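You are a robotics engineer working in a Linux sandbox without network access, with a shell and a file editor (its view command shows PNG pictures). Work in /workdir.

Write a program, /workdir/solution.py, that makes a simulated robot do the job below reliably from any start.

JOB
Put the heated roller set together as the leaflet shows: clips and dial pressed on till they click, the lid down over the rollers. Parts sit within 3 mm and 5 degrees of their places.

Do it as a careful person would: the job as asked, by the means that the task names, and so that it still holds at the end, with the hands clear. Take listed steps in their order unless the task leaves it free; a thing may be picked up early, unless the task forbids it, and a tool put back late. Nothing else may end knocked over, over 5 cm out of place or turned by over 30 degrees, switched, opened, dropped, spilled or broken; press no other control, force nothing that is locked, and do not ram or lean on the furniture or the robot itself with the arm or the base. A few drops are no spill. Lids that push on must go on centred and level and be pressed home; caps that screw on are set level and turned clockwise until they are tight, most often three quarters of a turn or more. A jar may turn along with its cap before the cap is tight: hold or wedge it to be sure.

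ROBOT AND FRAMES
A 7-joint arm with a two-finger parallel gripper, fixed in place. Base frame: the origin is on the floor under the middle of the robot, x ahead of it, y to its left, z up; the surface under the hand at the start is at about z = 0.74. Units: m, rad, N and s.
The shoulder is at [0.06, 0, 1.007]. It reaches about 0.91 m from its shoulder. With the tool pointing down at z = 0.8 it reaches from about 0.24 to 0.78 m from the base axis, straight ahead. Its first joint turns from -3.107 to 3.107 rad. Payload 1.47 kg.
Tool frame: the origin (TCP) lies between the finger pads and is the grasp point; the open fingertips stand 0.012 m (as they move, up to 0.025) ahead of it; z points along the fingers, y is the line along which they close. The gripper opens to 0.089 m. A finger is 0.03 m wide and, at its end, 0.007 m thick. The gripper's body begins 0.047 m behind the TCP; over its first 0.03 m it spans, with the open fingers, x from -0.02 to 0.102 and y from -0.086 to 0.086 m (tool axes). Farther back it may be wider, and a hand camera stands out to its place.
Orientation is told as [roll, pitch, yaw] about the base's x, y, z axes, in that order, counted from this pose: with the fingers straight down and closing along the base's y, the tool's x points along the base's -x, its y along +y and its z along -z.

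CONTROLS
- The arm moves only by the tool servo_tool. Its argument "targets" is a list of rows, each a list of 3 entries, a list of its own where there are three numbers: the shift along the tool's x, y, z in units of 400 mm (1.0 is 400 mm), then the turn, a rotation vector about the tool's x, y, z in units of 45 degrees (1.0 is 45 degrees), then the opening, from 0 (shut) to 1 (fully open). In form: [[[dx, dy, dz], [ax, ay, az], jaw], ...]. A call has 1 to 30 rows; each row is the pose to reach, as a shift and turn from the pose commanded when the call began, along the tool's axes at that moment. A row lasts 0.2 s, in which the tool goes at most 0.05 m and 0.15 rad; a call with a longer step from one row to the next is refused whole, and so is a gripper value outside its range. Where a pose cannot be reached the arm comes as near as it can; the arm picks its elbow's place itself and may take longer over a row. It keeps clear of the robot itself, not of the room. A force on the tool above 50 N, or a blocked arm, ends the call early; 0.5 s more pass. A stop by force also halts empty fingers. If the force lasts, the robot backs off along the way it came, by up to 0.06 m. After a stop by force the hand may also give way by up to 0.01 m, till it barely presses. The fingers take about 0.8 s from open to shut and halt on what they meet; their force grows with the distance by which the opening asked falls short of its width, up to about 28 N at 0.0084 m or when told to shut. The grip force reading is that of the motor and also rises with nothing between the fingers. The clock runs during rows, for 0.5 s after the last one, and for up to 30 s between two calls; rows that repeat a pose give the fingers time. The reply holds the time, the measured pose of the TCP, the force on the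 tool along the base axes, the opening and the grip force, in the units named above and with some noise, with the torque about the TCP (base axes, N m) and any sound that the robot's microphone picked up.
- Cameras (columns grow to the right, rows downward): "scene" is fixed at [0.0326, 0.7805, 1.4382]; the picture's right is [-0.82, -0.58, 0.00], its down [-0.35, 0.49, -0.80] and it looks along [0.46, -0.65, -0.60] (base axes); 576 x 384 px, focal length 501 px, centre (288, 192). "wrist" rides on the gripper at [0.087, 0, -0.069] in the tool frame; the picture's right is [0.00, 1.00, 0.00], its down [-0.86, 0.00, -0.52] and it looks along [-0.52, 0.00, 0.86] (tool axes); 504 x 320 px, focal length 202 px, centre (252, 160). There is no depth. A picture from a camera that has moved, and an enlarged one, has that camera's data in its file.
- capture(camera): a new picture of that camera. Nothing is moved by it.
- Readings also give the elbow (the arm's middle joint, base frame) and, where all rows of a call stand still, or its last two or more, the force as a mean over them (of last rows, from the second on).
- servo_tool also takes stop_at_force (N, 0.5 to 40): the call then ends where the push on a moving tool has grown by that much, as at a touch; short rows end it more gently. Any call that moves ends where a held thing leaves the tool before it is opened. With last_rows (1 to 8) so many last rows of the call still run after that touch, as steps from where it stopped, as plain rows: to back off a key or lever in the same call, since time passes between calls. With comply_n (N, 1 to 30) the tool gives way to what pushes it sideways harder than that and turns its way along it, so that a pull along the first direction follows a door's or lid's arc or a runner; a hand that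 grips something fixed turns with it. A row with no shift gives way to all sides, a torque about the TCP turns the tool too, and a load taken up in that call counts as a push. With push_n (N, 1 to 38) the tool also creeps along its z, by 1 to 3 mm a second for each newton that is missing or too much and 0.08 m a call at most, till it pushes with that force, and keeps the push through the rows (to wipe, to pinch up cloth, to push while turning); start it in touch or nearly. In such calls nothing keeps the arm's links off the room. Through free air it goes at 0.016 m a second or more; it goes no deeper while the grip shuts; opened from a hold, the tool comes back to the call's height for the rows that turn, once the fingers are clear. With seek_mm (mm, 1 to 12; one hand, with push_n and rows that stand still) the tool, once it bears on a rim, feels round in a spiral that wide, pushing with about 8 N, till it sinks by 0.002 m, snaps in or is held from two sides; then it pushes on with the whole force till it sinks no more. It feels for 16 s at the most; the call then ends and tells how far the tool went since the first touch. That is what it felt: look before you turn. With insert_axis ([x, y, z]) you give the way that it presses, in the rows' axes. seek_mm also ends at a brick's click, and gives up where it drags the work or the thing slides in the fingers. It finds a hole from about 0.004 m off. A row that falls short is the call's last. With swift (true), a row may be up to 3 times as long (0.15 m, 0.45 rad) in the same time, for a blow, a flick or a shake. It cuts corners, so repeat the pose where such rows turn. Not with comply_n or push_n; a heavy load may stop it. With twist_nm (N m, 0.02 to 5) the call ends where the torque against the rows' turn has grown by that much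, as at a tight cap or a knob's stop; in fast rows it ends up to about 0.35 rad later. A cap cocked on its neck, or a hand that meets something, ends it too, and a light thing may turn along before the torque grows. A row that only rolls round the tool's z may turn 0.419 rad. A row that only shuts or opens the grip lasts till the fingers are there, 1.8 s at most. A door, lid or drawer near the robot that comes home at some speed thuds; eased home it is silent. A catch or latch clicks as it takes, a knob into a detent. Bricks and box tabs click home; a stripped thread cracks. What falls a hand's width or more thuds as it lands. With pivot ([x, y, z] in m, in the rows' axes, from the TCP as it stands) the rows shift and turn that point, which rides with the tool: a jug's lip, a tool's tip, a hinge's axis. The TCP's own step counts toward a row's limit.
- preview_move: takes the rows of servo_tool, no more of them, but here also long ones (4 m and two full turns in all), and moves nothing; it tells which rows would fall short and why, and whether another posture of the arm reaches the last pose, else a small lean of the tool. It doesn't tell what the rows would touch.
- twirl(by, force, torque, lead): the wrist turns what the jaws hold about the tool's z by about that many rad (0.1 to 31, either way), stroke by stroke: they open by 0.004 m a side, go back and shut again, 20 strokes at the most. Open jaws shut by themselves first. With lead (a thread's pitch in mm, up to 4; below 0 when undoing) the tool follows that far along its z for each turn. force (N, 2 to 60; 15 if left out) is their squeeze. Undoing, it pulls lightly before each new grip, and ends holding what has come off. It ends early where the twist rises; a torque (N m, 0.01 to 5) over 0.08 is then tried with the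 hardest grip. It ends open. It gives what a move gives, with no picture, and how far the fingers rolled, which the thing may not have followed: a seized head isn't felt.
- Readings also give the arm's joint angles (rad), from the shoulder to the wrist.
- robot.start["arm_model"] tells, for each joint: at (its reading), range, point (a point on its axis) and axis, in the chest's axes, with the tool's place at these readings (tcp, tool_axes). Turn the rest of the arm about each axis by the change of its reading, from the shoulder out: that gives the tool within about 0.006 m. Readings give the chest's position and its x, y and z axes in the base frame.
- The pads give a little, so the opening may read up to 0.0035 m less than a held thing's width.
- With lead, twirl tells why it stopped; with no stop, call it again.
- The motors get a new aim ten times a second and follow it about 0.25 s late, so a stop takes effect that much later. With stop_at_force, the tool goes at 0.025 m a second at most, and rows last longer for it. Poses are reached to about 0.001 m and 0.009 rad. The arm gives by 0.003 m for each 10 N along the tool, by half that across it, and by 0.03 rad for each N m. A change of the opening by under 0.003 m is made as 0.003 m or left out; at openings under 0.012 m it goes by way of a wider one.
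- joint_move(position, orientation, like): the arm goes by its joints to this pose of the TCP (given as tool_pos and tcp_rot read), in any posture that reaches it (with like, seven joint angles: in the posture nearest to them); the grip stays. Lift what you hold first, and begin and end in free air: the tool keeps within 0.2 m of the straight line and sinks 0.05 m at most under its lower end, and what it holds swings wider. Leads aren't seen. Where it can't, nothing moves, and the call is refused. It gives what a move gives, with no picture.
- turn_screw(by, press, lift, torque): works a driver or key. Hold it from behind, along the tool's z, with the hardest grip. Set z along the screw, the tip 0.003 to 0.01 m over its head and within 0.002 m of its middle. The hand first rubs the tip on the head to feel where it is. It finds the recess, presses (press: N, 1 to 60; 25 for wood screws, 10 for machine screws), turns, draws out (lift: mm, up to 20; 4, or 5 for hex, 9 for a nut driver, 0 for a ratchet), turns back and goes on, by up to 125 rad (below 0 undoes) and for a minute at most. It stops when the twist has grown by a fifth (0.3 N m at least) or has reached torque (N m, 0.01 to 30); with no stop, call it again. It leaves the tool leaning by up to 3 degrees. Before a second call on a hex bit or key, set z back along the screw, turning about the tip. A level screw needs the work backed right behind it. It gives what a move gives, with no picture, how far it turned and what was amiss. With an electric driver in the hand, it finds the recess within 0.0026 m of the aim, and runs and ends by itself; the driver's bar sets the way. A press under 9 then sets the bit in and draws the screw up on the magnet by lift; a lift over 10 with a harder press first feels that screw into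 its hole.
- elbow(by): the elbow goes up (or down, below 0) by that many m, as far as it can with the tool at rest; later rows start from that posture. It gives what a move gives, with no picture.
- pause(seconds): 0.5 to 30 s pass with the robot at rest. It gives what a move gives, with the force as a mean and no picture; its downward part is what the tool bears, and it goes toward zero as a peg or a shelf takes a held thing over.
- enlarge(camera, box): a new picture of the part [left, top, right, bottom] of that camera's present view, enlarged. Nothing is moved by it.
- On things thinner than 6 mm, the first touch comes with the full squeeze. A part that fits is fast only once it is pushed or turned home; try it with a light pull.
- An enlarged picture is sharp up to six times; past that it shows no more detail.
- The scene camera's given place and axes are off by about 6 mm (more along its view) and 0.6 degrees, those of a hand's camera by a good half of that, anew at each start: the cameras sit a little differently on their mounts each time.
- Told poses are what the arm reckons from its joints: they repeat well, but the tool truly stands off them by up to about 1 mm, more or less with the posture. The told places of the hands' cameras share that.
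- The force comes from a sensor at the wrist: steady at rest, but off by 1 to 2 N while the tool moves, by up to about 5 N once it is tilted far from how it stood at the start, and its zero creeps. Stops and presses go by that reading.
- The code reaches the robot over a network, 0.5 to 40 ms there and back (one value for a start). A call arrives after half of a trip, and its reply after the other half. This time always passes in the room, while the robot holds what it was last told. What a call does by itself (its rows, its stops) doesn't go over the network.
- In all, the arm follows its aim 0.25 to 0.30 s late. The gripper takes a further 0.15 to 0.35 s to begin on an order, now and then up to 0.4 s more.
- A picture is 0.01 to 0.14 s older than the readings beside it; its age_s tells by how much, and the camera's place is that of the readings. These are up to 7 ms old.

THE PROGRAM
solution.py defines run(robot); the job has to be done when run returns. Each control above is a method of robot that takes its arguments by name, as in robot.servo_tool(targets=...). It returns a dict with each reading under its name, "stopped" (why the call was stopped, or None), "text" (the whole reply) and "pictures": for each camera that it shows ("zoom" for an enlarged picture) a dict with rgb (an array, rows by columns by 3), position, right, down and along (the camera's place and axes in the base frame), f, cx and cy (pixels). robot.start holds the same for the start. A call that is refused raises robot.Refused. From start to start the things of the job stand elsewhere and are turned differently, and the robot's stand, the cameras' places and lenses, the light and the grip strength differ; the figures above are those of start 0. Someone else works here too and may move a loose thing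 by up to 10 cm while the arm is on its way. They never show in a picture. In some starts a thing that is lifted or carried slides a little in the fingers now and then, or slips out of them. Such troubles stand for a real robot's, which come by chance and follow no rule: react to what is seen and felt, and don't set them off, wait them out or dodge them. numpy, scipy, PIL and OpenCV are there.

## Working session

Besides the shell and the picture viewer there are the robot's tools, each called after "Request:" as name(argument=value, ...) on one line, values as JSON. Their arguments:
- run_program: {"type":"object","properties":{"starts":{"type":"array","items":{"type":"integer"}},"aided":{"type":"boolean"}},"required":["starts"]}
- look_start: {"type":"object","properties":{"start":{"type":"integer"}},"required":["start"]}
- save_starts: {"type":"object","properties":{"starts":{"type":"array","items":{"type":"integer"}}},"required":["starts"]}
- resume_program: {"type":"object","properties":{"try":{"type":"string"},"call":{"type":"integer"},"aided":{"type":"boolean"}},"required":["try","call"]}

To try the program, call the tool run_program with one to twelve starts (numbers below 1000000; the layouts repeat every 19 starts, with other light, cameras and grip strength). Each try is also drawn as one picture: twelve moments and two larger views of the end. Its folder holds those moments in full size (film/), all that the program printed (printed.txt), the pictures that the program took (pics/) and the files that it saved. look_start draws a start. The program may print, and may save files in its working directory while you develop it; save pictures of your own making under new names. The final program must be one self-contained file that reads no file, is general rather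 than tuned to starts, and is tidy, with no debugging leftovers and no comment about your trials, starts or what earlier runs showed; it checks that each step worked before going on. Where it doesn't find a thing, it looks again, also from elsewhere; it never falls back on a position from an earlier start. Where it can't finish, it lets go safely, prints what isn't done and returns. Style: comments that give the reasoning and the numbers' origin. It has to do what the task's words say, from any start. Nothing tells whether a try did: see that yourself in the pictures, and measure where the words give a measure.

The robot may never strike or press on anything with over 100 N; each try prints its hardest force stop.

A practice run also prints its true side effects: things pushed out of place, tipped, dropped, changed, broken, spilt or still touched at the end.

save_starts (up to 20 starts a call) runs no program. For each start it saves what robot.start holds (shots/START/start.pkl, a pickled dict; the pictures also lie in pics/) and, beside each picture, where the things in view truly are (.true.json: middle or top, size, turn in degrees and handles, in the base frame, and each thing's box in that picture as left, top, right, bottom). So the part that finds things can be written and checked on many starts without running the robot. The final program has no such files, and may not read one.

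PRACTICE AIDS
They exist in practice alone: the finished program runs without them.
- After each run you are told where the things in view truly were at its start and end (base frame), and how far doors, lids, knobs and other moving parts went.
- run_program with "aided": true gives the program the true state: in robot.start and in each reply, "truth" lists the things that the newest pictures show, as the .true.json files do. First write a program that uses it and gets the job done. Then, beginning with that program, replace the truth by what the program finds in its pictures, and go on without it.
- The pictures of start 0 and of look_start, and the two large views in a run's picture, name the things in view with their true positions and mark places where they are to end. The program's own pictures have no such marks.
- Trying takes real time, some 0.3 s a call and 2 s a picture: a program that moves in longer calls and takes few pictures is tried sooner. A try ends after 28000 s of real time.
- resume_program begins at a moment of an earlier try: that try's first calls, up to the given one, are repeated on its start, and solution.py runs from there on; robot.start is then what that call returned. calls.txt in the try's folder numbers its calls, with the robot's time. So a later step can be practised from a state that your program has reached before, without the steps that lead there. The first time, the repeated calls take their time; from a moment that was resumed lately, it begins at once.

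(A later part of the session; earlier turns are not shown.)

Request:
run_program(starts=[67,68,69,70,71,72,73,74,75,76,77,78], aided=true)

```text
start 67: the program ran to its end; ended at 1523 s after 1016 calls; force stops 0; side effects: none; picture: runs/026_start67/film.png
truly, at the start (base frame, m): roller warmer middle [0.659, -0.007, 0.786], turned -86.0 degrees; large roller middle [0.565, 0.39, 0.778], turned -90.0 degrees; large roller middle [0.419, 0.176, 0.77], turned 164.0 degrees; large roller middle [0.635, 0.295, 0.778], turned -90.0 degrees; small roller middle [0.467, 0.315, 0.77], turned 121.0 degrees; small roller middle [0.585, 0.236, 0.778], turned -99.0 degrees; small roller middle [0.622, 0.372, 0.778], turned -159.0 degrees; small roller middle [0.636, 0.193, 0.778], turned -20.0 degrees; warmer lid middle [0.75, 0.295, 0.799], turned -90.0 degrees; large roller clip middle [0.587, -0.379, 0.765], turned -53.0 degrees; large roller clip middle [0.593, -0.266, 0.77], turned -110.0 degrees; large roller clip middle [0.655, -0.408, 0.765], turned -77.0 degrees; small roller clip middle [0.516, -0.283, 0.753], turned -42.0 degrees; small roller clip middle [0.595, -0.203, 0.77], turned -110.0 degrees; small roller clip middle [0.74, -0.396, 0.761], turned 174.0 degrees; small roller clip middle [0.685, -0.194, 0.761], turned 50.0 degrees
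truly, at the end (base frame, m): roller warmer middle [0.659, -0.007, 0.786], turned -86.0 degrees; large roller middle [0.715, -0.003, 0.816], turned -125.0 degrees; large roller middle [0.721, -0.081, 0.816], turned 124.0 degrees; large roller middle [0.71, 0.075, 0.816], turned -93.0 degrees; small roller middle [0.641, 0.079, 0.816], turned 81.0 degrees; small roller middle [0.645, 0.021, 0.816], turned -124.0 degrees; small roller middle [0.65, -0.037, 0.816], turned 151.0 degrees; small roller middle [0.655, -0.095, 0.816], turned -44.0 degrees; warmer lid middle [0.682, -0.005, 0.829], turned -85.0 degrees; large roller clip middle [0.725, -0.08, 0.812], turned -85.0 degrees; large roller clip middle [0.714, 0.075, 0.812], turned -87.0 degrees; large roller clip middle [0.719, -0.003, 0.812], turned -85.0 degrees; small roller clip middle [0.643, 0.079, 0.812], turned -86.0 degrees; small roller clip middle [0.648, 0.021, 0.812], turned -86.0 degrees; small roller clip middle [0.658, -0.094, 0.812], turned -85.0 degrees; small roller clip middle [0.653, -0.036, 0.812], turned -86.0 degrees
Looking again: the small clip slipped out of the fingers.
Looking again: the small clip slipped out of the fingers.
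Done.

start 68: the program ran to its end; ended at 1565 s after 1502 calls; force stops 0; side effects: none; picture: runs/026_start68/film.png
truly, at the start (base frame, m): roller warmer middle [0.624, 0.096, 0.786], turned -96.0 degrees; large roller middle [0.515, 0.49, 0.778], turned -90.0 degrees; large roller middle [0.497, 0.325, 0.778], turned 47.0 degrees; large roller middle [0.585, 0.395, 0.778], turned -90.0 degrees; small roller middle [0.49, 0.411, 0.778], turned -113.0 degrees; small roller middle [0.363, 0.3, 0.77], turned 24.0 degrees; small roller middle [0.582, 0.47, 0.778], turned -90.0 degrees; small roller middle [0.6, 0.297, 0.778], turned 96.0 degrees; warmer lid middle [0.7, 0.395, 0.799], turned -90.0 degrees; large roller clip middle [0.547, -0.249, 0.765], turned 48.0 degrees; large roller clip middle [0.459, -0.23, 0.757], turned -103.0 degrees; large roller clip middle [0.599, -0.09, 0.765], turned -79.0 degrees; small roller clip middle [0.381, -0.189, 0.753], turned -164.0 degrees; small roller clip middle [0.545, -0.103, 0.77], turned -110.0 degrees; small roller clip middle [0.673, -0.088, 0.761], turned -93.0 degrees; small roller clip middle [0.627, -0.141, 0.761], turned 77.0 degrees
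truly, at the end (base frame, m): 
Looking again: the small roller is not where it was.
Looking again: the small clip slipped out of the fingers.
Looking again: the warmer is not where it was.
Looking again: the warmer is not to be seen.
Looking again: the warmer is not to be seen.
Looking again: the warmer is not to be seen.
Looking again: the warmer is not to be seen.
Looking again: the warmer is not to be seen.
Looking again: the warmer is not to be seen.
Looking again: the warmer is not to be seen.
Looking again: the warmer is not to be seen.
Looking again: the warmer is not to be seen.
Looking again: the warmer is not to be seen.
Not done; not in place: 3 x large clip, 1 x small clip, 1 x lid

start 69: the program ran to its end; ended at 1730 s after 1039 calls; force stops 0; side effects: none; picture: runs/026_start69/film.png
truly, at the start (base frame, m): roller warmer middle [0.701, 0.059, 0.786], turned 95.0 degrees; large roller middle [0.565, 0.44, 0.778], turned -90.0 degrees; large roller middle [0.415, 0.169, 0.77], turned 73.0 degrees; large roller middle [0.635, 0.345, 0.778], turned -90.0 degrees; small roller middle [0.476, 0.4, 0.77], turned 128.0 degrees; small roller middle [0.437, 0.238, 0.77], turned -124.0 degrees; small roller middle [0.632, 0.42, 0.778], turned -90.0 degrees; small roller middle [0.633, 0.273, 0.778], turned -90.0 degrees; warmer lid middle [0.75, 0.345, 0.799], turned -90.0 degrees; large roller clip middle [0.388, -0.218, 0.757], turned -144.0 degrees; large roller clip middle [0.62, -0.252, 0.765], turned -7.0 degrees; large roller clip middle [0.736, -0.229, 0.765], turned -96.0 degrees; small roller clip middle [0.471, -0.264, 0.753], turned 101.0 degrees; small roller clip middle [0.72, -0.301, 0.761], turned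 26.0 degrees; small roller clip middle [0.734, -0.355, 0.761], turned -31.0 degrees; small roller clip middle [0.669, -0.176, 0.77], turned -15.0 degrees
truly, at the end (base frame, m): roller warmer middle [0.701, 0.059, 0.786], turned 95.0 degrees; large roller middle [0.65, -0.024, 0.816], turned -100.0 degrees; large roller middle [0.645, 0.054, 0.816], turned 47.0 degrees; large roller middle [0.638, 0.132, 0.816], turned -84.0 degrees; small roller middle [0.719, -0.027, 0.816], turned 86.0 degrees; small roller middle [0.714, 0.03, 0.816], turned -148.0 degrees; small roller middle [0.705, 0.146, 0.816], turned -111.0 degrees; small roller middle [0.71, 0.088, 0.816], turned -99.0 degrees; warmer lid middle [0.679, 0.056, 0.829], turned -86.0 degrees; large roller clip middle [0.647, -0.024, 0.812], turned 94.0 degrees; large roller clip middle [0.642, 0.054, 0.812], turned 95.0 degrees; large roller clip middle [0.634, 0.131, 0.812], turned 95.0 degrees; small roller clip middle [0.707, 0.088, 0.812], turned 95.0 degrees; small roller clip middle [0.716, -0.028, 0.812], turned 95.0 degrees; small roller clip middle [0.702, 0.146, 0.812], turned 94.0 degrees; small roller clip middle [0.711, 0.03, 0.812], turned 94.0 degrees
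Looking again: the fingers met something on the way to the large clip.
Done.

start 70: the program ran to its end; ended at 1411 s after 916 calls; force stops 0; side effects: none; picture: runs/026_start70/film.png
truly, at the start (base frame, m): roller warmer middle [0.658, 0.058, 0.786], turned -94.0 degrees; large roller middle [0.565, 0.44, 0.778], turned -90.0 degrees; large roller middle [0.412, 0.283, 0.77], turned 128.0 degrees; large roller middle [0.635, 0.345, 0.778], turned -90.0 degrees; small roller middle [0.568, 0.351, 0.778], turned 131.0 degrees; small roller middle [0.469, 0.179, 0.77], turned 92.0 degrees; small roller middle [0.618, 0.404, 0.778], turned -1.0 degrees; small roller middle [0.633, 0.273, 0.778], turned -90.0 degrees; warmer lid middle [0.75, 0.345, 0.799], turned -90.0 degrees; large roller clip middle [0.514, -0.314, 0.757], turned 30.0 degrees; large roller clip middle [0.476, -0.238, 0.757], turned 57.0 degrees; large roller clip middle [0.666, -0.214, 0.765], turned -115.0 degrees; small roller clip middle [0.606, -0.219, 0.761], turned -128.0 degrees; small roller clip middle [0.595, -0.153, 0.77], turned -110.0 degrees; small roller clip middle [0.713, -0.349, 0.761], turned 90.0 degrees; small roller clip middle [0.77, -0.272, 0.756], turned 170.0 degrees
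truly, at the end (base frame, m): roller warmer middle [0.657, 0.058, 0.786], turned -94.0 degrees; large roller middle [0.718, 0.131, 0.816], turned -111.0 degrees; large roller middle [0.708, -0.024, 0.816], turned 93.0 degrees; large roller middle [0.713, 0.054, 0.816], turned -93.0 degrees; small roller middle [0.647, 0.087, 0.816], turned 112.0 degrees; small roller middle [0.651, 0.145, 0.816], turned 85.0 degrees; small roller middle [0.643, 0.029, 0.816], turned -36.0 degrees; small roller middle [0.64, -0.028, 0.816], turned -117.0 degrees; warmer lid middle [0.68, 0.056, 0.829], turned -94.0 degrees; large roller clip middle [0.716, 0.054, 0.812], turned -94.0 degrees; large roller clip middle [0.721, 0.131, 0.812], turned -93.0 degrees; large roller clip middle [0.711, -0.024, 0.812], turned -93.0 degrees; small roller clip middle [0.646, 0.029, 0.812], turned -93.0 degrees; small roller clip middle [0.642, -0.028, 0.812], turned -93.0 degrees; small roller clip middle [0.654, 0.145, 0.812], turned -94.0 degrees; small roller clip middle [0.649, 0.087, 0.812], turned -94.0 degrees
Looking again: the large clip slipped out of the fingers.
Looking again: the fingers did not close on the large clip alone.
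Done.

start 71: the program ran to its end; ended at 1672 s after 1059 calls; force stops 0; side effects: none; picture: runs/026_start71/film.png
truly, at the start (base frame, m): roller warmer middle [0.671, -0.044, 0.786], turned -90.0 degrees; large roller middle [0.565, 0.34, 0.778], turned -90.0 degrees; large roller middle [0.556, 0.17, 0.778], turned 173.0 degrees; large roller middle [0.635, 0.245, 0.778], turned -90.0 degrees; small roller middle [0.428, 0.284, 0.77], turned -45.0 degrees; small roller middle [0.531, 0.072, 0.77], turned 132.0 degrees; small roller middle [0.634, 0.338, 0.778], turned 149.0 degrees; small roller middle [0.633, 0.173, 0.778], turned -90.0 degrees; warmer lid middle [0.75, 0.245, 0.799], turned -90.0 degrees; large roller clip middle [0.515, -0.299, 0.757], turned -56.0 degrees; large roller clip middle [0.603, -0.334, 0.765], turned 48.0 degrees; large roller clip middle [0.716, -0.293, 0.765], turned 112.0 degrees; small roller clip middle [0.51, -0.408, 0.753], turned -29.0 degrees; small roller clip middle [0.66, -0.293, 0.761], turned 112.0 degrees; small roller clip middle [0.688, -0.464, 0.761], turned 98.0 degrees; small roller clip middle [0.673, -0.368, 0.761], turned 77.0 degrees
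truly, at the end (base frame, m): roller warmer middle [0.669, -0.045, 0.786], turned -90.0 degrees; large roller middle [0.725, -0.122, 0.816], turned -122.0 degrees; large roller middle [0.724, 0.034, 0.816], turned 169.0 degrees; large roller middle [0.724, -0.044, 0.816], turned -117.0 degrees; small roller middle [0.656, 0.043, 0.816], turned -77.0 degrees; small roller middle [0.658, -0.132, 0.816], turned 107.0 degrees; small roller middle [0.657, -0.074, 0.816], turned 114.0 degrees; small roller middle [0.657, -0.016, 0.816], turned -108.0 degrees; warmer lid middle [0.691, -0.045, 0.829], turned -90.0 degrees; large roller clip middle [0.727, 0.034, 0.812], turned -89.0 degrees; large roller clip middle [0.728, -0.044, 0.812], turned -89.0 degrees; large roller clip middle [0.729, -0.122, 0.812], turned -89.0 degrees; small roller clip middle [0.66, -0.074, 0.812], turned -89.0 degrees; small roller clip middle [0.658, 0.043, 0.812], turned -90.0 degrees; small roller clip middle [0.66, -0.132, 0.812], turned -90.0 degrees; small roller clip middle [0.66, -0.016, 0.812], turned -89.0 degrees
Done.

start 72: the program ran to its end; ended at 1654 s after 915 calls; force stops 0; side effects: none; picture: runs/026_start72/film.png
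truly, at the start (base frame, m): roller warmer middle [0.62, 0.003, 0.786], turned 15.0 degrees; large roller middle [0.515, 0.431, 0.778], turned -89.0 degrees; large roller middle [0.408, 0.222, 0.77], turned -123.0 degrees; large roller middle [0.587, 0.337, 0.778], turned -89.0 degrees; small roller middle [0.31, 0.198, 0.77], turned 52.0 degrees; small roller middle [0.417, 0.14, 0.77], turned -41.0 degrees; small roller middle [0.578, 0.428, 0.778], turned 68.0 degrees; small roller middle [0.586, 0.265, 0.778], turned -89.0 degrees; warmer lid middle [0.702, 0.339, 0.799], turned -89.0 degrees; large roller clip middle [0.541, -0.398, 0.77], turned -160.0 degrees; large roller clip middle [0.465, -0.398, 0.757], turned 9.0 degrees; large roller clip middle [0.668, -0.362, 0.765], turned 47.0 degrees; small roller clip middle [0.447, -0.295, 0.753], turned -151.0 degrees; small roller clip middle [0.624, -0.296, 0.761], turned 153.0 degrees; small roller clip middle [0.598, -0.401, 0.761], turned 83.0 degrees; small roller clip middle [0.611, -0.196, 0.761], turned -90.0 degrees
truly, at the end (base frame, m): roller warmer middle [0.618, 0.002, 0.786], turned 14.0 degrees; large roller middle [0.68, 0.077, 0.816], turned -122.0 degrees; large roller middle [0.529, 0.038, 0.816], turned -157.0 degrees; large roller middle [0.605, 0.057, 0.816], turned -122.0 degrees; small roller middle [0.537, -0.03, 0.816], turned 12.0 degrees; small roller middle [0.593, -0.016, 0.816], turned -58.0 degrees; small roller middle [0.706, 0.013, 0.816], turned 26.0 degrees; small roller middle [0.649, -0.002, 0.816], turned -116.0 degrees; warmer lid middle [0.614, 0.025, 0.829], turned -166.0 degrees; large roller clip middle [0.679, 0.081, 0.812], turned 14.0 degrees; large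 roller clip middle [0.604, 0.061, 0.812], turned 15.0 degrees; large roller clip middle [0.528, 0.041, 0.812], turned 15.0 degrees; small roller clip middle [0.593, -0.013, 0.812], turned 15.0 degrees; small roller clip middle [0.705, 0.016, 0.812], turned 15.0 degrees; small roller clip middle [0.537, -0.027, 0.812], turned 13.0 degrees; small roller clip middle [0.649, 0.001, 0.812], turned 14.0 degrees
Looking again: the dial slipped out of the fingers.
Looking again: the small clip slipped out of the fingers.
Looking again: the large clip slipped out of the fingers.
Done.

start 73: the program ran to its end; ended at 1393 s after 919 calls; force stops 0; side effects: none; picture: runs/026_start73/film.png
truly, at the start (base frame, m): roller warmer middle [0.664, -0.044, 0.786], turned -95.0 degrees; large roller middle [0.565, 0.367, 0.778], turned -39.0 degrees; large roller middle [0.411, 0.079, 0.77], turned -34.0 degrees; large roller middle [0.636, 0.253, 0.778], turned -93.0 degrees; small roller middle [0.478, 0.297, 0.77], turned -174.0 degrees; small roller middle [0.44, 0.162, 0.77], turned 148.0 degrees; small roller middle [0.642, 0.313, 0.778], turned 15.0 degrees; small roller middle [0.815, 0.027, 0.77], turned 117.0 degrees; warmer lid middle [0.751, 0.248, 0.799], turned -93.0 degrees; large roller clip middle [0.509, -0.307, 0.757], turned 100.0 degrees; large roller clip middle [0.592, -0.35, 0.765], turned -62.0 degrees; large roller clip middle [0.717, -0.437, 0.765], turned -12.0 degrees; small roller clip middle [0.388, -0.308, 0.753], turned 143.0 degrees; small roller clip middle [0.708, -0.247, 0.761], turned 46.0 degrees; small roller clip middle [0.681, -0.368, 0.761], turned -53.0 degrees; small roller clip middle [0.646, -0.302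, 0.761], turned -76.0 degrees
truly, at the end (base frame, m): roller warmer middle [0.662, -0.045, 0.786], turned -95.0 degrees; large roller middle [0.725, 0.028, 0.816], turned -81.0 degrees; large roller middle [0.711, -0.127, 0.816], turned -49.0 degrees; large roller middle [0.718, -0.05, 0.816], turned -116.0 degrees; small roller middle [0.648, -0.073, 0.816], turned 147.0 degrees; small roller middle [0.653, -0.015, 0.816], turned 123.0 degrees; small roller middle [0.659, 0.042, 0.816], turned -8.0 degrees; small roller middle [0.642, -0.13, 0.816], turned 99.0 degrees; warmer lid middle [0.684, -0.046, 0.829], turned -95.0 degrees; large roller clip middle [0.729, 0.028, 0.812], turned -95.0 degrees; large roller clip middle [0.722, -0.05, 0.812], turned -95.0 degrees; large roller clip middle [0.714, -0.128, 0.812], turned -95.0 degrees; small roller clip middle [0.645, -0.13, 0.812], turned -95.0 degrees; small roller clip middle [0.661, 0.042, 0.812], turned -94.0 degrees; small roller clip middle [0.656, -0.015, 0.812], turned -95.0 degrees; small roller clip middle [0.651, -0.073, 0.812], turned -95.0 degrees
Looking again: the large clip slipped out of the fingers.
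Looking again: the large clip does not sit in the fingers as it should.
Looking again: the large clip is not where it was.
Done.

start 74: the program ran to its end; ended at 1801 s after 1541 calls; force stops 11, the hardest at 58 N; side effects: none; picture: runs/026_start74/film.png
truly, at the start (base frame, m): roller warmer middle [0.657, -0.151, 0.786], turned 74.0 degrees; large roller middle [0.515, 0.24, 0.778], turned -90.0 degrees; large roller middle [0.496, 0.063, 0.778], turned 173.0 degrees; large roller middle [0.585, 0.145, 0.778], turned -90.0 degrees; small roller middle [0.51, 0.175, 0.778], turned -90.0 degrees; small roller middle [0.405, 0.045, 0.77], turned 76.0 degrees; small roller middle [0.582, 0.22, 0.778], turned -90.0 degrees; small roller middle [0.583, 0.073, 0.778], turned -90.0 degrees; warmer lid middle [0.7, 0.145, 0.799], turned -90.0 degrees; large roller clip middle [0.523, -0.497, 0.765], turned 179.0 degrees; large roller clip middle [0.543, -0.416, 0.77], turned -110.0 degrees; large roller clip middle [0.671, -0.429, 0.765], turned -106.0 degrees; small roller clip middle [0.451, -0.455, 0.753], turned 58.0 degrees; small roller clip middle [0.678, -0.343, 0.761], turned -122.0 degrees; small roller clip middle [0.635, -0.558, 0.761], turned -107.0 degrees; small roller clip middle [0.608, -0.375, 0.77], turned -10.0 degrees
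truly, at the end (base frame, m): roller warmer middle [0.656, -0.151, 0.786], turned 74.0 degrees; large roller middle [0.58, -0.211, 0.816], turned -134.0 degrees; large roller middle [0.622, -0.061, 0.816], turned 162.0 degrees; large roller middle [0.602, -0.136, 0.816], turned -120.0 degrees; small roller middle [0.659, -0.182, 0.816], turned -134.0 degrees; small roller middle [0.644, -0.238, 0.816], turned 48.0 degrees; small roller middle [0.675, -0.126, 0.816], turned -121.0 degrees; small roller middle [0.69, -0.07, 0.816], turned -111.0 degrees; warmer lid middle [0.7, 0.145, 0.799], turned -90.0 degrees; large roller clip middle [0.598, -0.135, 0.812], turned 74.0 degrees; large roller clip middle [0.619, -0.06, 0.812], turned 74.0 degrees; large roller clip middle [0.577, -0.21, 0.812], turned 74.0 degrees; small roller clip middle [0.688, -0.07, 0.812], turned 74.0 degrees; small roller clip middle [0.672, -0.125, 0.812], turned 74.0 degrees; small roller clip middle [0.641, -0.237, 0.812], turned 74.0 degrees; small roller clip middle [0.657, -0.181, 0.812], turned 74.0 degrees
Looking again: the small clip is not where it was.
Looking again: a small clip is not on its roller.
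Looking again: stopped on the way (the force on the tool passed its limit at 50 N (the readings are from after the stop); the commanded pose is now the measured one).
Looking again: stopped on the way (the force on the tool passed its limit at 50 N (the readings are from after the stop); the commanded pose is now the measured one).
Looking again: stopped on the way (the force on the tool passed its limit at 50 N (the readings are from after the stop); the commanded pose is now the measured one).
Looking again: stopped on the way (the force on the tool passed its limit at 58 N (the readings are from after the stop); the commanded pose is now the measured one).
Looking again: stopped on the way (the force on the tool passed its limit at 57 N (the readings are from after the stop); the commanded pose is now the measured one).
Looking again: stopped on the way (the force on the tool passed its limit at 52 N (the readings are from after the stop); the commanded pose is now the measured one).
Looking again: stopped on the way (the force on the tool passed its limit at 50 N (the readings are from after the stop); the commanded pose is now the measured one).
Looking again: stopped on the way (the force on the tool passed its limit at 50 N (the readings are from after the stop); the commanded pose is now the measured one).
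Looking again: stopped on the way (the force on the tool passed its limit at 56 N (the readings are from after the stop); the commanded pose is now the measured one).
Looking again: stopped on the way (the force on the tool passed its limit at 50 N (the readings are from after the stop); the commanded pose is now the measured one).
Looking again: stopped on the way (the force on the tool passed its limit at 57 N (the readings are from after the stop); the commanded pose is now the measured one).
Not done; not in place: 3 x small clip, 1 x lid

start 75: the program ran to its end; ended at 1900 s after 1294 calls; force stops 0; side effects: none; picture: runs/026_start75/film.png
truly, at the start (base frame, m): roller warmer middle [0.7, 0.047, 0.786], turned -74.0 degrees; large roller middle [0.565, 0.44, 0.778], turned -90.0 degrees; large roller middle [0.565, 0.31, 0.778], turned -90.0 degrees; large roller middle [0.635, 0.345, 0.778], turned -90.0 degrees; small roller middle [0.372, 0.272, 0.77], turned -128.0 degrees; small roller middle [0.465, 0.289, 0.77], turned 115.0 degrees; small roller middle [0.636, 0.405, 0.778], turned 89.0 degrees; small roller middle [0.641, 0.241, 0.778], turned 118.0 degrees; warmer lid middle [0.75, 0.345, 0.799], turned -90.0 degrees; large roller clip middle [0.598, -0.319, 0.765], turned -163.0 degrees; large roller clip middle [0.454, -0.344, 0.757], turned 88.0 degrees; large roller clip middle [0.671, -0.239, 0.765], turned 70.0 degrees; small roller clip middle [0.482, -0.241, 0.753], turned -156.0 degrees; small roller clip middle [0.625, -0.157, 0.761], turned 120.0 degrees; small roller clip middle [0.74, -0.326, 0.761], turned -23.0 degrees; small roller clip middle [0.722, -0.15, 0.761], turned -41.0 degrees
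truly, at the end (base frame, m): roller warmer middle [0.7, 0.047, 0.786], turned -74.0 degrees; large roller middle [0.776, -0.012, 0.816], turned -120.0 degrees; large roller middle [0.732, 0.138, 0.816], turned -86.0 degrees; large roller middle [0.754, 0.063, 0.816], turned -100.0 degrees; small roller middle [0.697, 0.017, 0.816], turned -163.0 degrees; small roller middle [0.664, 0.128, 0.816], turned 102.0 degrees; small roller middle [0.712, -0.039, 0.816], turned 61.0 degrees; small roller middle [0.68, 0.072, 0.816], turned 91.0 degrees; warmer lid middle [0.722, 0.055, 0.829], turned -74.0 degrees; large roller clip middle [0.736, 0.139, 0.812], turned -73.0 degrees; large roller clip middle [0.779, -0.011, 0.812], turned -73.0 degrees; large roller clip middle [0.757, 0.064, 0.812], turned -74.0 degrees; small roller clip middle [0.667, 0.129, 0.812], turned -73.0 degrees; small roller clip middle [0.699, 0.018, 0.812], turned -74.0 degrees; small roller clip middle [0.715, -0.038, 0.812], turned -74.0 degrees; small roller clip middle [0.683, 0.073, 0.812], turned -74.0 degrees
Looking again: the warmer did not keep still.
Looking again: the warmer did not keep still.
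Looking again: the warmer did not keep still.
Looking again: the small roller is not where it was.
Looking again: the small roller is not where it was.
Looking again: the small roller is not where it was.
Done.

start 76: the program ran to its end; ended at 1759 s after 1123 calls; force stops 0; side effects: none; picture: runs/026_start76/film.png
truly, at the start (base frame, m): roller warmer middle [0.609, 0.107, 0.786], turned -92.0 degrees; large roller middle [0.495, 0.504, 0.778], turned 72.0 degrees; large roller middle [0.372, 0.289, 0.77], turned -129.0 degrees; large roller middle [0.585, 0.361, 0.778], turned 69.0 degrees; small roller middle [0.432, 0.394, 0.77], turned 29.0 degrees; small roller middle [0.472, 0.22, 0.77], turned 22.0 degrees; small roller middle [0.582, 0.482, 0.778], turned -44.0 degrees; small roller middle [0.765, 0.21, 0.77], turned 72.0 degrees; warmer lid middle [0.7, 0.395, 0.799], turned -90.0 degrees; large roller clip middle [0.348, -0.181, 0.757], turned -33.0 degrees; large roller clip middle [0.408, -0.305, 0.757], turned 49.0 degrees; large roller clip middle [0.674, -0.195, 0.765], turned 29.0 degrees; small roller clip middle [0.458, -0.178, 0.753], turned -138.0 degrees; small roller clip middle [0.598, -0.108, 0.761], turned -72.0 degrees; small roller clip middle [0.659, -0.137, 0.761], turned -168.0 degrees; small roller clip middle [0.667, -0.095, 0.761], turned 105.0 degrees
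truly, at the end (base frame, m): roller warmer middle [0.606, 0.105, 0.786], turned -92.0 degrees; large roller middle [0.659, 0.025, 0.816], turned 29.0 degrees; large roller middle [0.665, 0.181, 0.816], turned -153.0 degrees; large roller middle [0.662, 0.103, 0.816], turned 51.0 degrees; small roller middle [0.594, 0.077, 0.816], turned -7.0 degrees; small roller middle [0.591, 0.019, 0.816], turned -16.0 degrees; small roller middle [0.598, 0.192, 0.816], turned -74.0 degrees; small roller middle [0.596, 0.135, 0.816], turned 84.0 degrees; warmer lid middle [0.628, 0.104, 0.829], turned -93.0 degrees; large roller clip middle [0.666, 0.103, 0.812], turned -93.0 degrees; large roller clip middle [0.669, 0.18, 0.812], turned -91.0 degrees; large roller clip middle [0.662, 0.025, 0.812], turned -93.0 degrees; small roller clip middle [0.599, 0.135, 0.812], turned -93.0 degrees; small roller clip middle [0.593, 0.019, 0.812], turned -92.0 degrees; small roller clip middle [0.601, 0.192, 0.812], turned -91.0 degrees; small roller clip middle [0.596, 0.076, 0.812], turned -93.0 degrees
Looking again: the warmer is not where it was.
Looking again: the small clip slipped out of the fingers.
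Looking again: the small clip slipped out of the fingers.
Looking again: the large clip slipped out of the fingers.
Done.

start 77: the program ran to its end; ended at 993 s after 659 calls; force stops 0; side effects: none; picture: runs/026_start77/film.png
truly, at the start (base frame, m): roller warmer middle [0.605, -0.055, 0.786], turned -90.0 degrees; large roller middle [0.528, 0.327, 0.778], turned 175.0 degrees; large roller middle [0.415, 0.075, 0.77], turned -124.0 degrees; large roller middle [0.585, 0.245, 0.778], turned -90.0 degrees; small roller middle [0.411, 0.262, 0.77], turned 171.0 degrees; small roller middle [0.562, 0.173, 0.778], turned -82.0 degrees; small roller middle [0.582, 0.32, 0.778], turned -90.0 degrees; small roller middle [0.757, 0.043, 0.77], turned -140.0 degrees; warmer lid middle [0.7, 0.245, 0.799], turned -90.0 degrees; large roller clip middle [0.54, -0.399, 0.765], turned 176.0 degrees; large roller clip middle [0.55, -0.45, 0.765], turned -10.0 degrees; large roller clip middle [0.613, -0.348, 0.77], turned -60.0 degrees; small roller clip middle [0.468, -0.299, 0.753], turned -21.0 degrees; small roller clip middle [0.678, -0.249, 0.761], turned 101.0 degrees; small roller clip middle [0.681, -0.433, 0.761], turned -165.0 degrees; small roller clip middle [0.631, -0.26, 0.761], turned -149.0 degrees
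truly, at the end (base frame, m): roller warmer middle [0.604, -0.056, 0.786], turned -90.0 degrees; large roller middle [0.66, 0.022, 0.816], turned 141.0 degrees; large roller middle [0.659, -0.134, 0.816], turned -145.0 degrees; large roller middle [0.66, -0.056, 0.816], turned -117.0 degrees; small roller middle [0.591, -0.142, 0.816], turned 118.0 degrees; small roller middle [0.592, -0.027, 0.816], turned -100.0 degrees; small roller middle [0.592, 0.031, 0.816], turned -127.0 degrees; small roller middle [0.592, -0.085, 0.816], turned -143.0 degrees; warmer lid middle [0.626, -0.055, 0.829], turned -90.0 degrees; large roller clip middle [0.663, -0.056, 0.812], turned -90.0 degrees; large roller clip middle [0.663, -0.134, 0.812], turned -91.0 degrees; large roller clip middle [0.664, 0.022, 0.812], turned -91.0 degrees; small roller clip middle [0.595, 0.031, 0.812], turned -89.0 degrees; small roller clip middle [0.595, -0.027, 0.812], turned -89.0 degrees; small roller clip middle [0.594, -0.142, 0.812], turned -90.0 degrees; small roller clip middle [0.594, -0.085, 0.812], turned -90.0 degrees
Done.

start 78: the program ran to its end; ended at 1345 s after 920 calls; force stops 0; side effects: none; picture: runs/026_start78/film.png
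truly, at the start (base frame, m): roller warmer middle [0.637, 0.037, 0.786], turned -88.0 degrees; large roller middle [0.515, 0.44, 0.778], turned -90.0 degrees; large roller middle [0.525, 0.26, 0.778], turned -160.0 degrees; large roller middle [0.532, 0.359, 0.778], turned -111.0 degrees; small roller middle [0.453, 0.387, 0.77], turned 80.0 degrees; small roller middle [0.473, 0.182, 0.77], turned 90.0 degrees; small roller middle [0.582, 0.42, 0.778], turned -90.0 degrees; small roller middle [0.583, 0.273, 0.778], turned -90.0 degrees; warmer lid middle [0.7, 0.345, 0.799], turned -90.0 degrees; large roller clip middle [0.576, -0.362, 0.765], turned -162.0 degrees; large roller clip middle [0.446, -0.262, 0.757], turned -43.0 degrees; large roller clip middle [0.689, -0.349, 0.765], turned 160.0 degrees; small roller clip middle [0.546, -0.26, 0.761], turned 27.0 degrees; small roller clip middle [0.695, -0.186, 0.761], turned -138.0 degrees; small roller clip middle [0.617, -0.267, 0.761], turned -24.0 degrees; small roller clip middle [0.617, -0.197, 0.77], turned -12.0 degrees
truly, at the end (base frame, m): roller warmer middle [0.638, 0.037, 0.786], turned -88.0 degrees; large roller middle [0.696, -0.039, 0.816], turned -125.0 degrees; large roller middle [0.694, 0.039, 0.816], turned 171.0 degrees; large roller middle [0.691, 0.117, 0.816], turned -130.0 degrees; small roller middle [0.623, 0.124, 0.816], turned 53.0 degrees; small roller middle [0.625, 0.065, 0.816], turned 78.0 degrees; small roller middle [0.628, -0.05, 0.816], turned -120.0 degrees; small roller middle [0.627, 0.008, 0.816], turned -121.0 degrees; warmer lid middle [0.66, 0.038, 0.829], turned -88.0 degrees; large roller clip middle [0.697, 0.039, 0.812], turned -87.0 degrees; large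 roller clip middle [0.695, 0.117, 0.812], turned -89.0 degrees; large roller clip middle [0.699, -0.039, 0.812], turned -88.0 degrees; small roller clip middle [0.629, 0.008, 0.812], turned -87.0 degrees; small roller clip middle [0.626, 0.124, 0.812], turned -87.0 degrees; small roller clip middle [0.628, 0.066, 0.812], turned -88.0 degrees; small roller clip middle [0.631, -0.05, 0.812], turned -88.0 degrees
Looking again: the warmer did not keep still.
Looking again: the fingers did not close on the small clip alone.
Done.
```

```bash
cd /workdir && cp -r src src_v4 && cat show.sh && grep -n "PRINT" runs/026_start68/log.txt | head -6 && n=$(grep -n "warmer is not where" runs/026_start68/log.txt | head -1 | cut -d: -f1) && sed -n "$((n-32)),$((n+8))p" runs/026_start68/log.txt | cut -c1-190
```

```text
#!/bin/bash
awk -v a=$2 -v b=$3 '{n=substr($1,2)+0; if(n>=a&&n<=b)print}' /workdir/runs/$1/log.txt | cut -c1-${4:-165}
55:[214] PRINT Looking again: the small roller is not where it was.
153:[621] PRINT Looking again: the small clip slipped out of the fingers.
175:[746] PRINT Looking again: the warmer is not where it was.
179:[826] PRINT Looking again: the warmer is not to be seen.
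182:[901] PRINT Looking again: the warmer is not to be seen.
185:[977] PRINT Looking again: the warmer is not to be seen.
[595]   look large clip q0.95 [-0.6  0.2  0.5]mm [ 0.  -0.2 -0.1]deg [ 0.5998 -0.0901  0.7603]
[598]   feel 6 free=True off [ 0.5 -0.4  0.1] F [ 1.  -0.9 -0.2] o0.0581 click=True
[603]   hand large clip q0.90 [1.4 0.1 1. ]mm [-0.1 -0.5  0.6]deg [0.4456 0.1721 0.7931]
[606]   feel 3 free=False off [0.1 0.2 9. ] F [ 0.8 -0.4  0.4] o0.0437 click=True
[608] MOVE small clip [ 0.6284 -0.1414  0.7558] st0 cost 1.8 m0.004 L50 tw1 w0.032 -> table [0.476  0.1    0.7833] up-1 L40 tw74 2s
[612]   look small clip q0.79 [-0.2 -0.1  1. ]mm [-0.  -0.1 -0.2]deg [ 0.6282 -0.1414  0.7568]
[615]   feel 6 free=True off [ 0.5 -0.1  0.1] F [ 1.5 -0.7 -0.4] o0.0461 click=True
[620]   hand small clip q0.85 [ 0.8 -0.6  0.2]mm [0.2 0.1 0. ]deg [0.4784 0.0993 0.8881]
[621]   HEARD thud
[621]   STOPPED stopped in row 6: the held thing left the tool; the commanded pose is now the measured one [1.8, -0.4, -0.9]
[621] PRINT Looking again: the small clip slipped out of the fingers.
[660]   warmer q0.02 [2.8 2.5 0.3]mm [0. 0. 1.]deg [ 0.6188 -0.6495  0.7396] -175.0
[696]   warmer q0.70 [-0.5 -2.  -1.1]mm [ 0.  -0.   0.4]deg [0.6475 0.094  0.7382] -95.6
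[696] STOCK missing {} loose 5 table 0.7393 mount [ 0.0042 -0.0006  0.0041] minq 0.73
[696] MOVE large clip [0.4439 0.1712 0.7519] st0 cost 1.9 m0.004 L55 tw67 w0.042 -> table [ 0.42   -0.228   0.7833] up-1 L35 tw-14 3s
[700]   look large clip q0.89 [-0.  -0.6  1. ]mm [-0.5  0.  -0.2]deg [0.4439 0.1706 0.7528]
[703]   feel 6 free=True off [ 0.  -0.2  0.1] F [ 0.9 -0.6  0.3] o0.0559 click=True
[708]   hand large clip q0.91 [-0.4 -0.2 -1.4]mm [-1.2 -1.   2.9]deg [ 0.4209 -0.2284  0.8658]
[711]   feel 3 free=False off [-0.1 -0.1  7.3] F [ 0.9 -0.4  0.2] o0.0415 click=True
[713] MOVE large clip [ 0.42   -0.228   0.7613] st-1 cost 0.0 m0.004 L0 tw-13 w0.042 -> seat [0.6737 0.013  0.8322] up-1 L0 tw-7 0s
[717]   look large clip q0.82 [ 1.4 -0.8  0.7]mm [ 0.1  0.1 -4.9]deg [ 0.4214 -0.2288  0.762 ]
[720]   feel 6 free=True off [ 1.1  0.6 -0.3] F [ 1.4 -0.6 -0.3] o0.0557 click=True
[725]   hand large clip q0.64 [ 1.8 -1.2 -4. ]mm [ 2.3 22.5  0.6]deg [0.6748 0.0135 0.8836]
[727]   warmer q0.76 [-1.1 -0.6 -0.4]mm [ 0.   0.  -0.3]deg [0.6465 0.0934 0.7378] -95.9
[730]   feel 8 free=False off [ 1.8 -0.  16.8] F [ 6.5 -0.9 -1.1] o0.0415 click=False
[731]   SEEK [ 1.8  0.5 -8.1] F[ 0. -1.  1.] TEXT it sank and bears again, or is held from two sides;  [1.7 0.5]
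[734]   hand large clip q0.78 [-1.2  0.7 -1. ]mm [-0.2 -0.1 -1.3]deg [0.675  0.013  0.8862]
[736]   warmer q0.80 [ 0.2  0.2 -0.6]mm [0.  0.  0.5]deg [0.6466 0.0935 0.7372] -95.4
[739]   feel 8 free=False off [0.6 0.1 8.3] F [ 1.7 -0.3  0.6] o0.0415 click=False
[740]   SEEK [-1.9 -2.3 -0.3] F[4. 9. 8.] TEXT  [-1.4 -0.9]
[744]   hand large clip q0.62 [-0.1  0.  -0.5]mm [ 0.4 -0.   0.5]deg [0.6689 0.0008 0.8794]
[746]   warmer q0.20 [-0.8 -0.9 -0. ]mm [-0.  -0.   0.1]deg [0.6459 0.0926 0.7372] -95.3
[746] PRINT Looking again: the warmer is not where it was.
[751]   feel 3 free=False off [-0.5  0.2 10.8] F [ 1.5 -0.8 -0.1] o0.0415 click=False
[790]   warmer q0.02 [-0.7  0.6  0.1]mm [0.  0.  1.2]deg [ 0.6153 -0.6514  0.7394] -174.8
[826]   warmer q0.08 [ 0.7 -0.2 -0.1]mm [-0.   0.  -0.1]deg [0.4607 0.1158 0.7392] 83.9
[826] PRINT Looking again: the warmer is not to be seen.
[863]   warmer q0.02 [2.2 1.  0.3]mm [0.  0.  1.4]deg [ 0.6142 -0.651   0.7396] -174.6
[901]   warmer q0.08 [ 0.6 -0.2  0.1]mm [-0.   0.  -0.1]deg [0.4606 0.1158 0.7394] 83.9
[901] PRINT Looking again: the warmer is not to be seen.
[939]   warmer q0.01 [0.2 0.5 0.8]mm [0.  0.  0.7]deg [ 0.6162 -0.6515  0.7401] -175.3
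```

View /workdir/runs/026_start68/film.png

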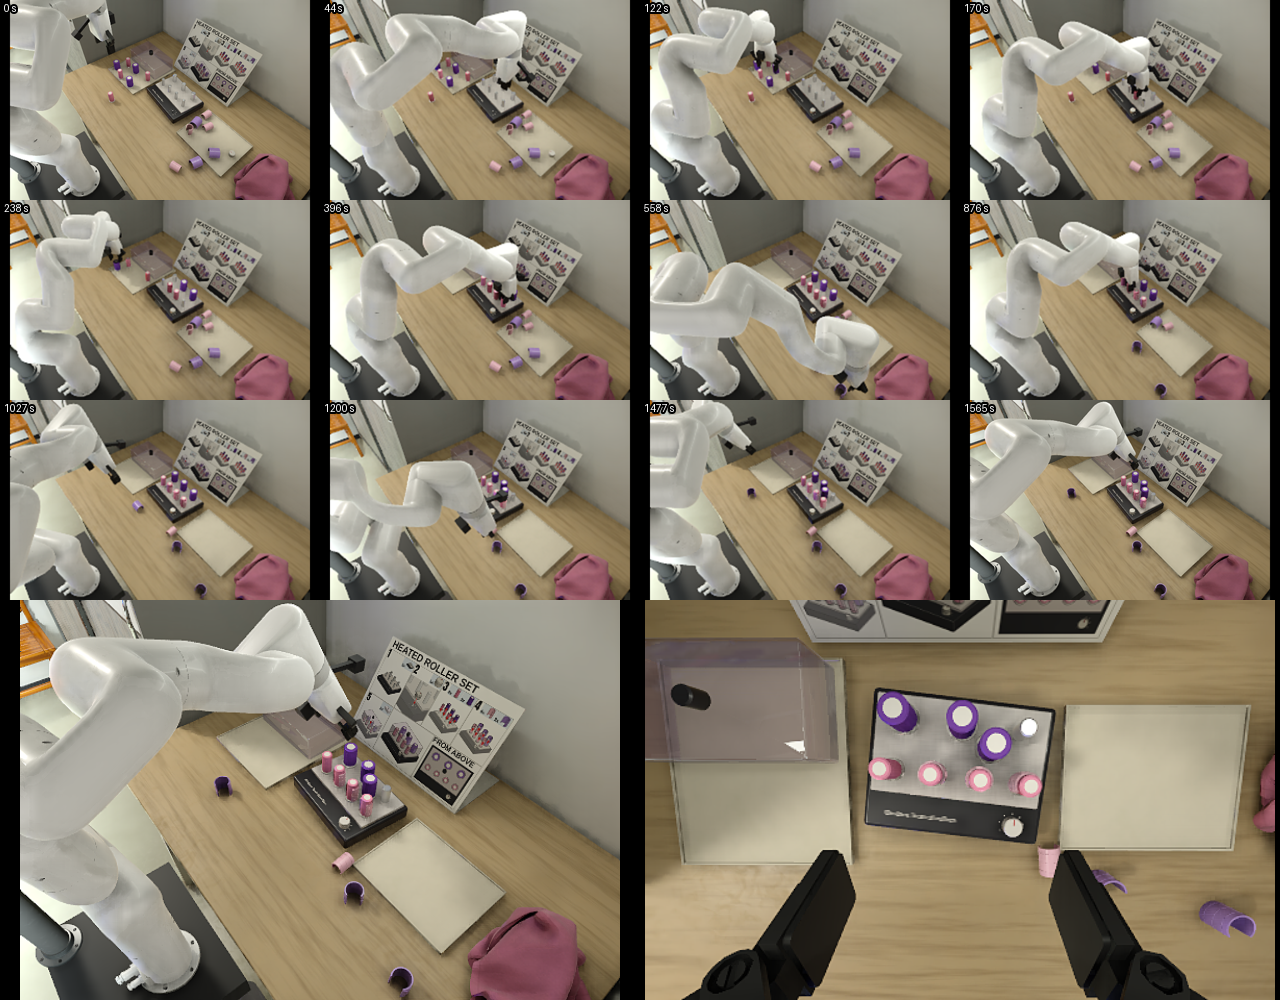

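```bash
cd /workdir && n=$(grep -n "not on its roller" runs/026_start74/log.txt | head -1 | cut -d: -f1) && sed -n "$((n-14)),$((n+26))p" runs/026_start74/log.txt | cut -c1-200; ls runs/026_start74/g*.pkl | head -30 | xargs -n1 basename | tr '\n' ' '; sed -n 120,175p debug.py
```

```text
[628]   look small clip q0.88 [0.1 0.7 0.9]mm [ 0.7 -0.1 -2. ]deg [ 0.4761 -0.0993  0.7641]
[631]   feel 6 free=True off [-0.1 -0.3 -0.1] F [-0.3 -0.4 -0.1] o0.0456 click=True
[636]   hand small clip q0.92 [ 1.2  0.4 -0.8]mm [-0.1 -0.1  0.9]deg [ 0.6921 -0.0692  0.8886]
[638]   warmer q0.77 [-0.2 -0.3  0.3]mm [ 0.  -0.  -0.1]deg [ 0.6346 -0.1441  0.7409] 74.3
[641]   feel 8 free=True off [ 0.9 -0.3  5.8] F [-1.8  0.1  6.9] o0.0323 click=False
[644]   push 22 1.6/10 0.5/15 0.6/-0 g25.5 click=True
[653]   warmer q0.76 [-0.2 -0.1 -0.7]mm [ 0.  -0.   0.1]deg [ 0.6343 -0.1441  0.7403] 74.4
[657]   look dial q0.99 [ 0.4 -0.4  0.4]mm [ 0.  -0.  -0.6]deg [ 0.7482 -0.088   0.7887]
[660]   gap small clip [ 0.6591 -0.1812] -0.6 yaw 73.8 [(74.0, 0)]
[664]   gap large clip [ 0.6224 -0.0602] 0.3 yaw 74.6 [(74.0, 0)]
[667]   gap large clip [ 0.6018 -0.1355] 0.8 yaw 75.1 [(74.0, 0)]
[671]   gap small clip [ 0.644  -0.2368] 0.0 yaw 74.4 [(74.0, 0)]
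[674]   gap large clip [ 0.5807 -0.2104] 0.0 yaw 74.4 [(74.0, 0)]
[677]   gap small clip [ 0.675  -0.1255] False yaw 74.4 [(74.0, 0)]
[677] PRINT Looking again: a small clip is not on its roller.
[714]   warmer q0.69 [-2.   0.3 -0.6]mm [ 0.   0.  -1.5]deg [ 0.634  -0.1437  0.7406] 74.5
[714] STOCK missing {'small clip': 1} loose 1 table 0.7412 mount [ 0.0023 -0.0014  0.0049] minq 0.71
[718]   gap small clip [ 0.644 -0.237] -0.1 yaw 74.4 [(74.0, 0)]
[721]   gap small clip [ 0.6594 -0.181 ] -0.6 yaw 73.9 [(74.0, 0)]
[724]   gap small clip [ 0.6748 -0.1255] False yaw 74.5 [(74.0, 0)]
[727]   gap small clip [ 0.6904 -0.0698] False yaw 74.5 [(74.0, 0)]
[755]   STOPPED the force on the tool passed its limit at 50 N (the readings are from after the stop); the commanded pose is now the measured one [1.1, -2.5, -0.9]
[755] PRINT Looking again: stopped on the way (the force on the tool passed its limit at 50 N (the readings are from after the stop); the commanded pose is now the measured one).
[792]   warmer q0.68 [-2.   0.2 -0.7]mm [ 0.  -0.  -1.5]deg [ 0.634  -0.1438  0.7405] 74.5
[792] STOCK missing {'small clip': 2} loose 1 table 0.7412 mount [ 0.0023 -0.0014  0.0049] minq 0.67
[796]   gap small clip [ 0.6441 -0.2369] 0.0 yaw 74.5 [(74.0, 0)]
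[799]   gap small clip [ 0.6592 -0.1813] False yaw 74.5 [(74.0, 0)]
[802]   gap small clip [ 0.675  -0.1253] False yaw 74.5 [(74.0, 0)]
[805]   gap small clip [ 0.6903 -0.0697] False yaw 74.5 [(74.0, 0)]
[831]   STOPPED the force on the tool passed its limit at 50 N (the readings are from after the stop); the commanded pose is now the measured one [-2.0, -9.7, -0.7]
[831] PRINT Looking again: stopped on the way (the force on the tool passed its limit at 50 N (the readings are from after the stop); the commanded pose is now the measured one).
[869]   warmer q0.64 [-2.   0.3 -0.6]mm [ 0.  -0.  -1.5]deg [ 0.634  -0.1437  0.7406] 74.5
[869] STOCK missing {'small clip': 3} loose 1 table 0.7412 mount [ 0.0023 -0.0014  0.0049] minq 0.70
[873]   gap small clip [ 0.6439 -0.2368] -0.3 yaw 74.2 [(74.0, 0)]
[876]   gap small clip [ 0.6591 -0.1811] False yaw 74.5 [(74.0, 0)]
[879]   gap small clip [ 0.6749 -0.1253] False yaw 74.5 [(74.0, 0)]
[882]   gap small clip [ 0.6904 -0.0699] False yaw 74.5 [(74.0, 0)]
[910]   STOPPED the force on the tool passed its limit at 50 N (the readings are from after the stop); the commanded pose is now the measured one [0.0, -8.3, -1.0]
[910] PRINT Looking again: stopped on the way (the force on the tool passed its limit at 50 N (the readings are from after the stop); the commanded pose is now the measured one).
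[947]   warmer q0.64 [-2.   0.4 -0.6]mm [ 0.  -0.  -1.5]deg [ 0.634  -0.1436  0.7406] 74.5
[947] STOCK missing {'small clip': 3} loose 1 table 0.7412 mount [ 0.0023 -0.0014  0.0049] minq 0.68
g0660.pkl g0664.pkl g0667.pkl g0671.pkl g0674.pkl g0677.pkl g0718.pkl g0721.pkl g0724.pkl g0727.pkl g0796.pkl g0799.pkl g0802.pkl g0805.pkl g0873.pkl g0876.pkl g0879.pkl g0882.pkl g0951.pkl g0954.pkl g0957.pkl g0960.pkl g1029.pkl g1032.pkl g1035.pkl g1038.pkl g1109.pkl g1113.pkl g1116.pkl g1120.pkl Job.roller_follows = _rf2
_sf = Planner.still_fits
def _sf2(self, part, tool, width):
    r = _sf(self, part, tool, width)
    if not r: _log('  NOFIT', np.array(self.scene.clearance(hand_at(tool, width + 0.007), part.middle)), self.kin.solve(tool) is not None)
    return r
Planner.still_fits = _sf2
_gap = find_gap
def find_gap(view, white, clip):
    a = _gap(view, white, clip)
    tr = [t for t in _TRUTH if 'clip' in t['name'] and np.hypot(*(np.array(t['centre']) - clip.pose.p)[:2]) < 0.012]
    _log(f'  gap {clip.kind.name} {clip.pose.p[:2]}', a is not None and round(np.degrees(a), 1), 'yaw %.1f' % np.degrees(clip.pose.yaw + (a or 0)), [(t['yaw'], t['tilt']) for t in tr])
    _draw(view, [clip], f'gap {a}')
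    _pk.dump(dict(view=_dump(view), mount=(view.told.inv() @ view.camera).__dict__, white=white, kind=clip.kind.name, guess=(clip.pose.p, clip.pose.R), truth=list(_TRUTH)), open(f'g{_CALLS[0]:04d}.pkl', 'wb'))
    return a
_w = Job.work; _SAME = []
def _w2(self):
    try: _w(self)
    except Trouble as t:
        _SAME.append((str(t), len(self.scene.filled)))
        if _SAME[-1][0].startswith('no ') and _SAME[-3:] == _SAME[-1:] * 3: _log('PRINT Looking again GIVEUP', t); return
        raise
Job.work = _w2
_run = run
def run(robot):
    _start = robot.start
    if _start['t'] > 0:
        import os
        words = open('/workdir/resume.txt').read().split(); d = _pk.load(open(words[0], 'rb')); _start = dict(d['start']); _start.update({k: v for k, v in robot.start.items() if k not in ('pictures', 'arm_model', 'chest position', 'chest axes')})
        _survey = Scene.survey
        def once(self):
            Scene.survey = _survey; _restore(self, d); 
            if len(words) > 1: self.loose = []; self.arm.settle(); _survey(self)
            else: self.arm.aim = Pose(*d['aim']); self.arm.jaw = d['jaw']
        Scene.survey = once
    class Spy:
        start = _start; Refused = robot.Refused
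        def __getattr__(s, n):
            def f(**k):
                _CALLS[0] += 1
                try: r = getattr(robot, n)(**k); _LAST[0] = r
                except robot.Refused as e: _log('  REFUSED', n, str(e)[:150]); raise
                if r.get('truth'): _TRUTH[:] = r['truth']; _SEEN.append((_CALLS[0], r['truth']))
                if r.get('heard') and r['heard'] != 'snap': _log('  HEARD', r['heard'])
                if r.get('stopped') and 'stop_at_force' not in k and 'seek_mm' not in k: _log('  STOPPED', r['stopped'], r.get('ft_force'))
                return r
            return f
    t = _time.time()
    try: _run(Spy())
    except BaseException: _log(_tb.format_exc()); _print(_tb.format_exc()[-600:])
    _log('real %.0f cpu %.0f' % (_time.time() - t, _time.process_time()))
```

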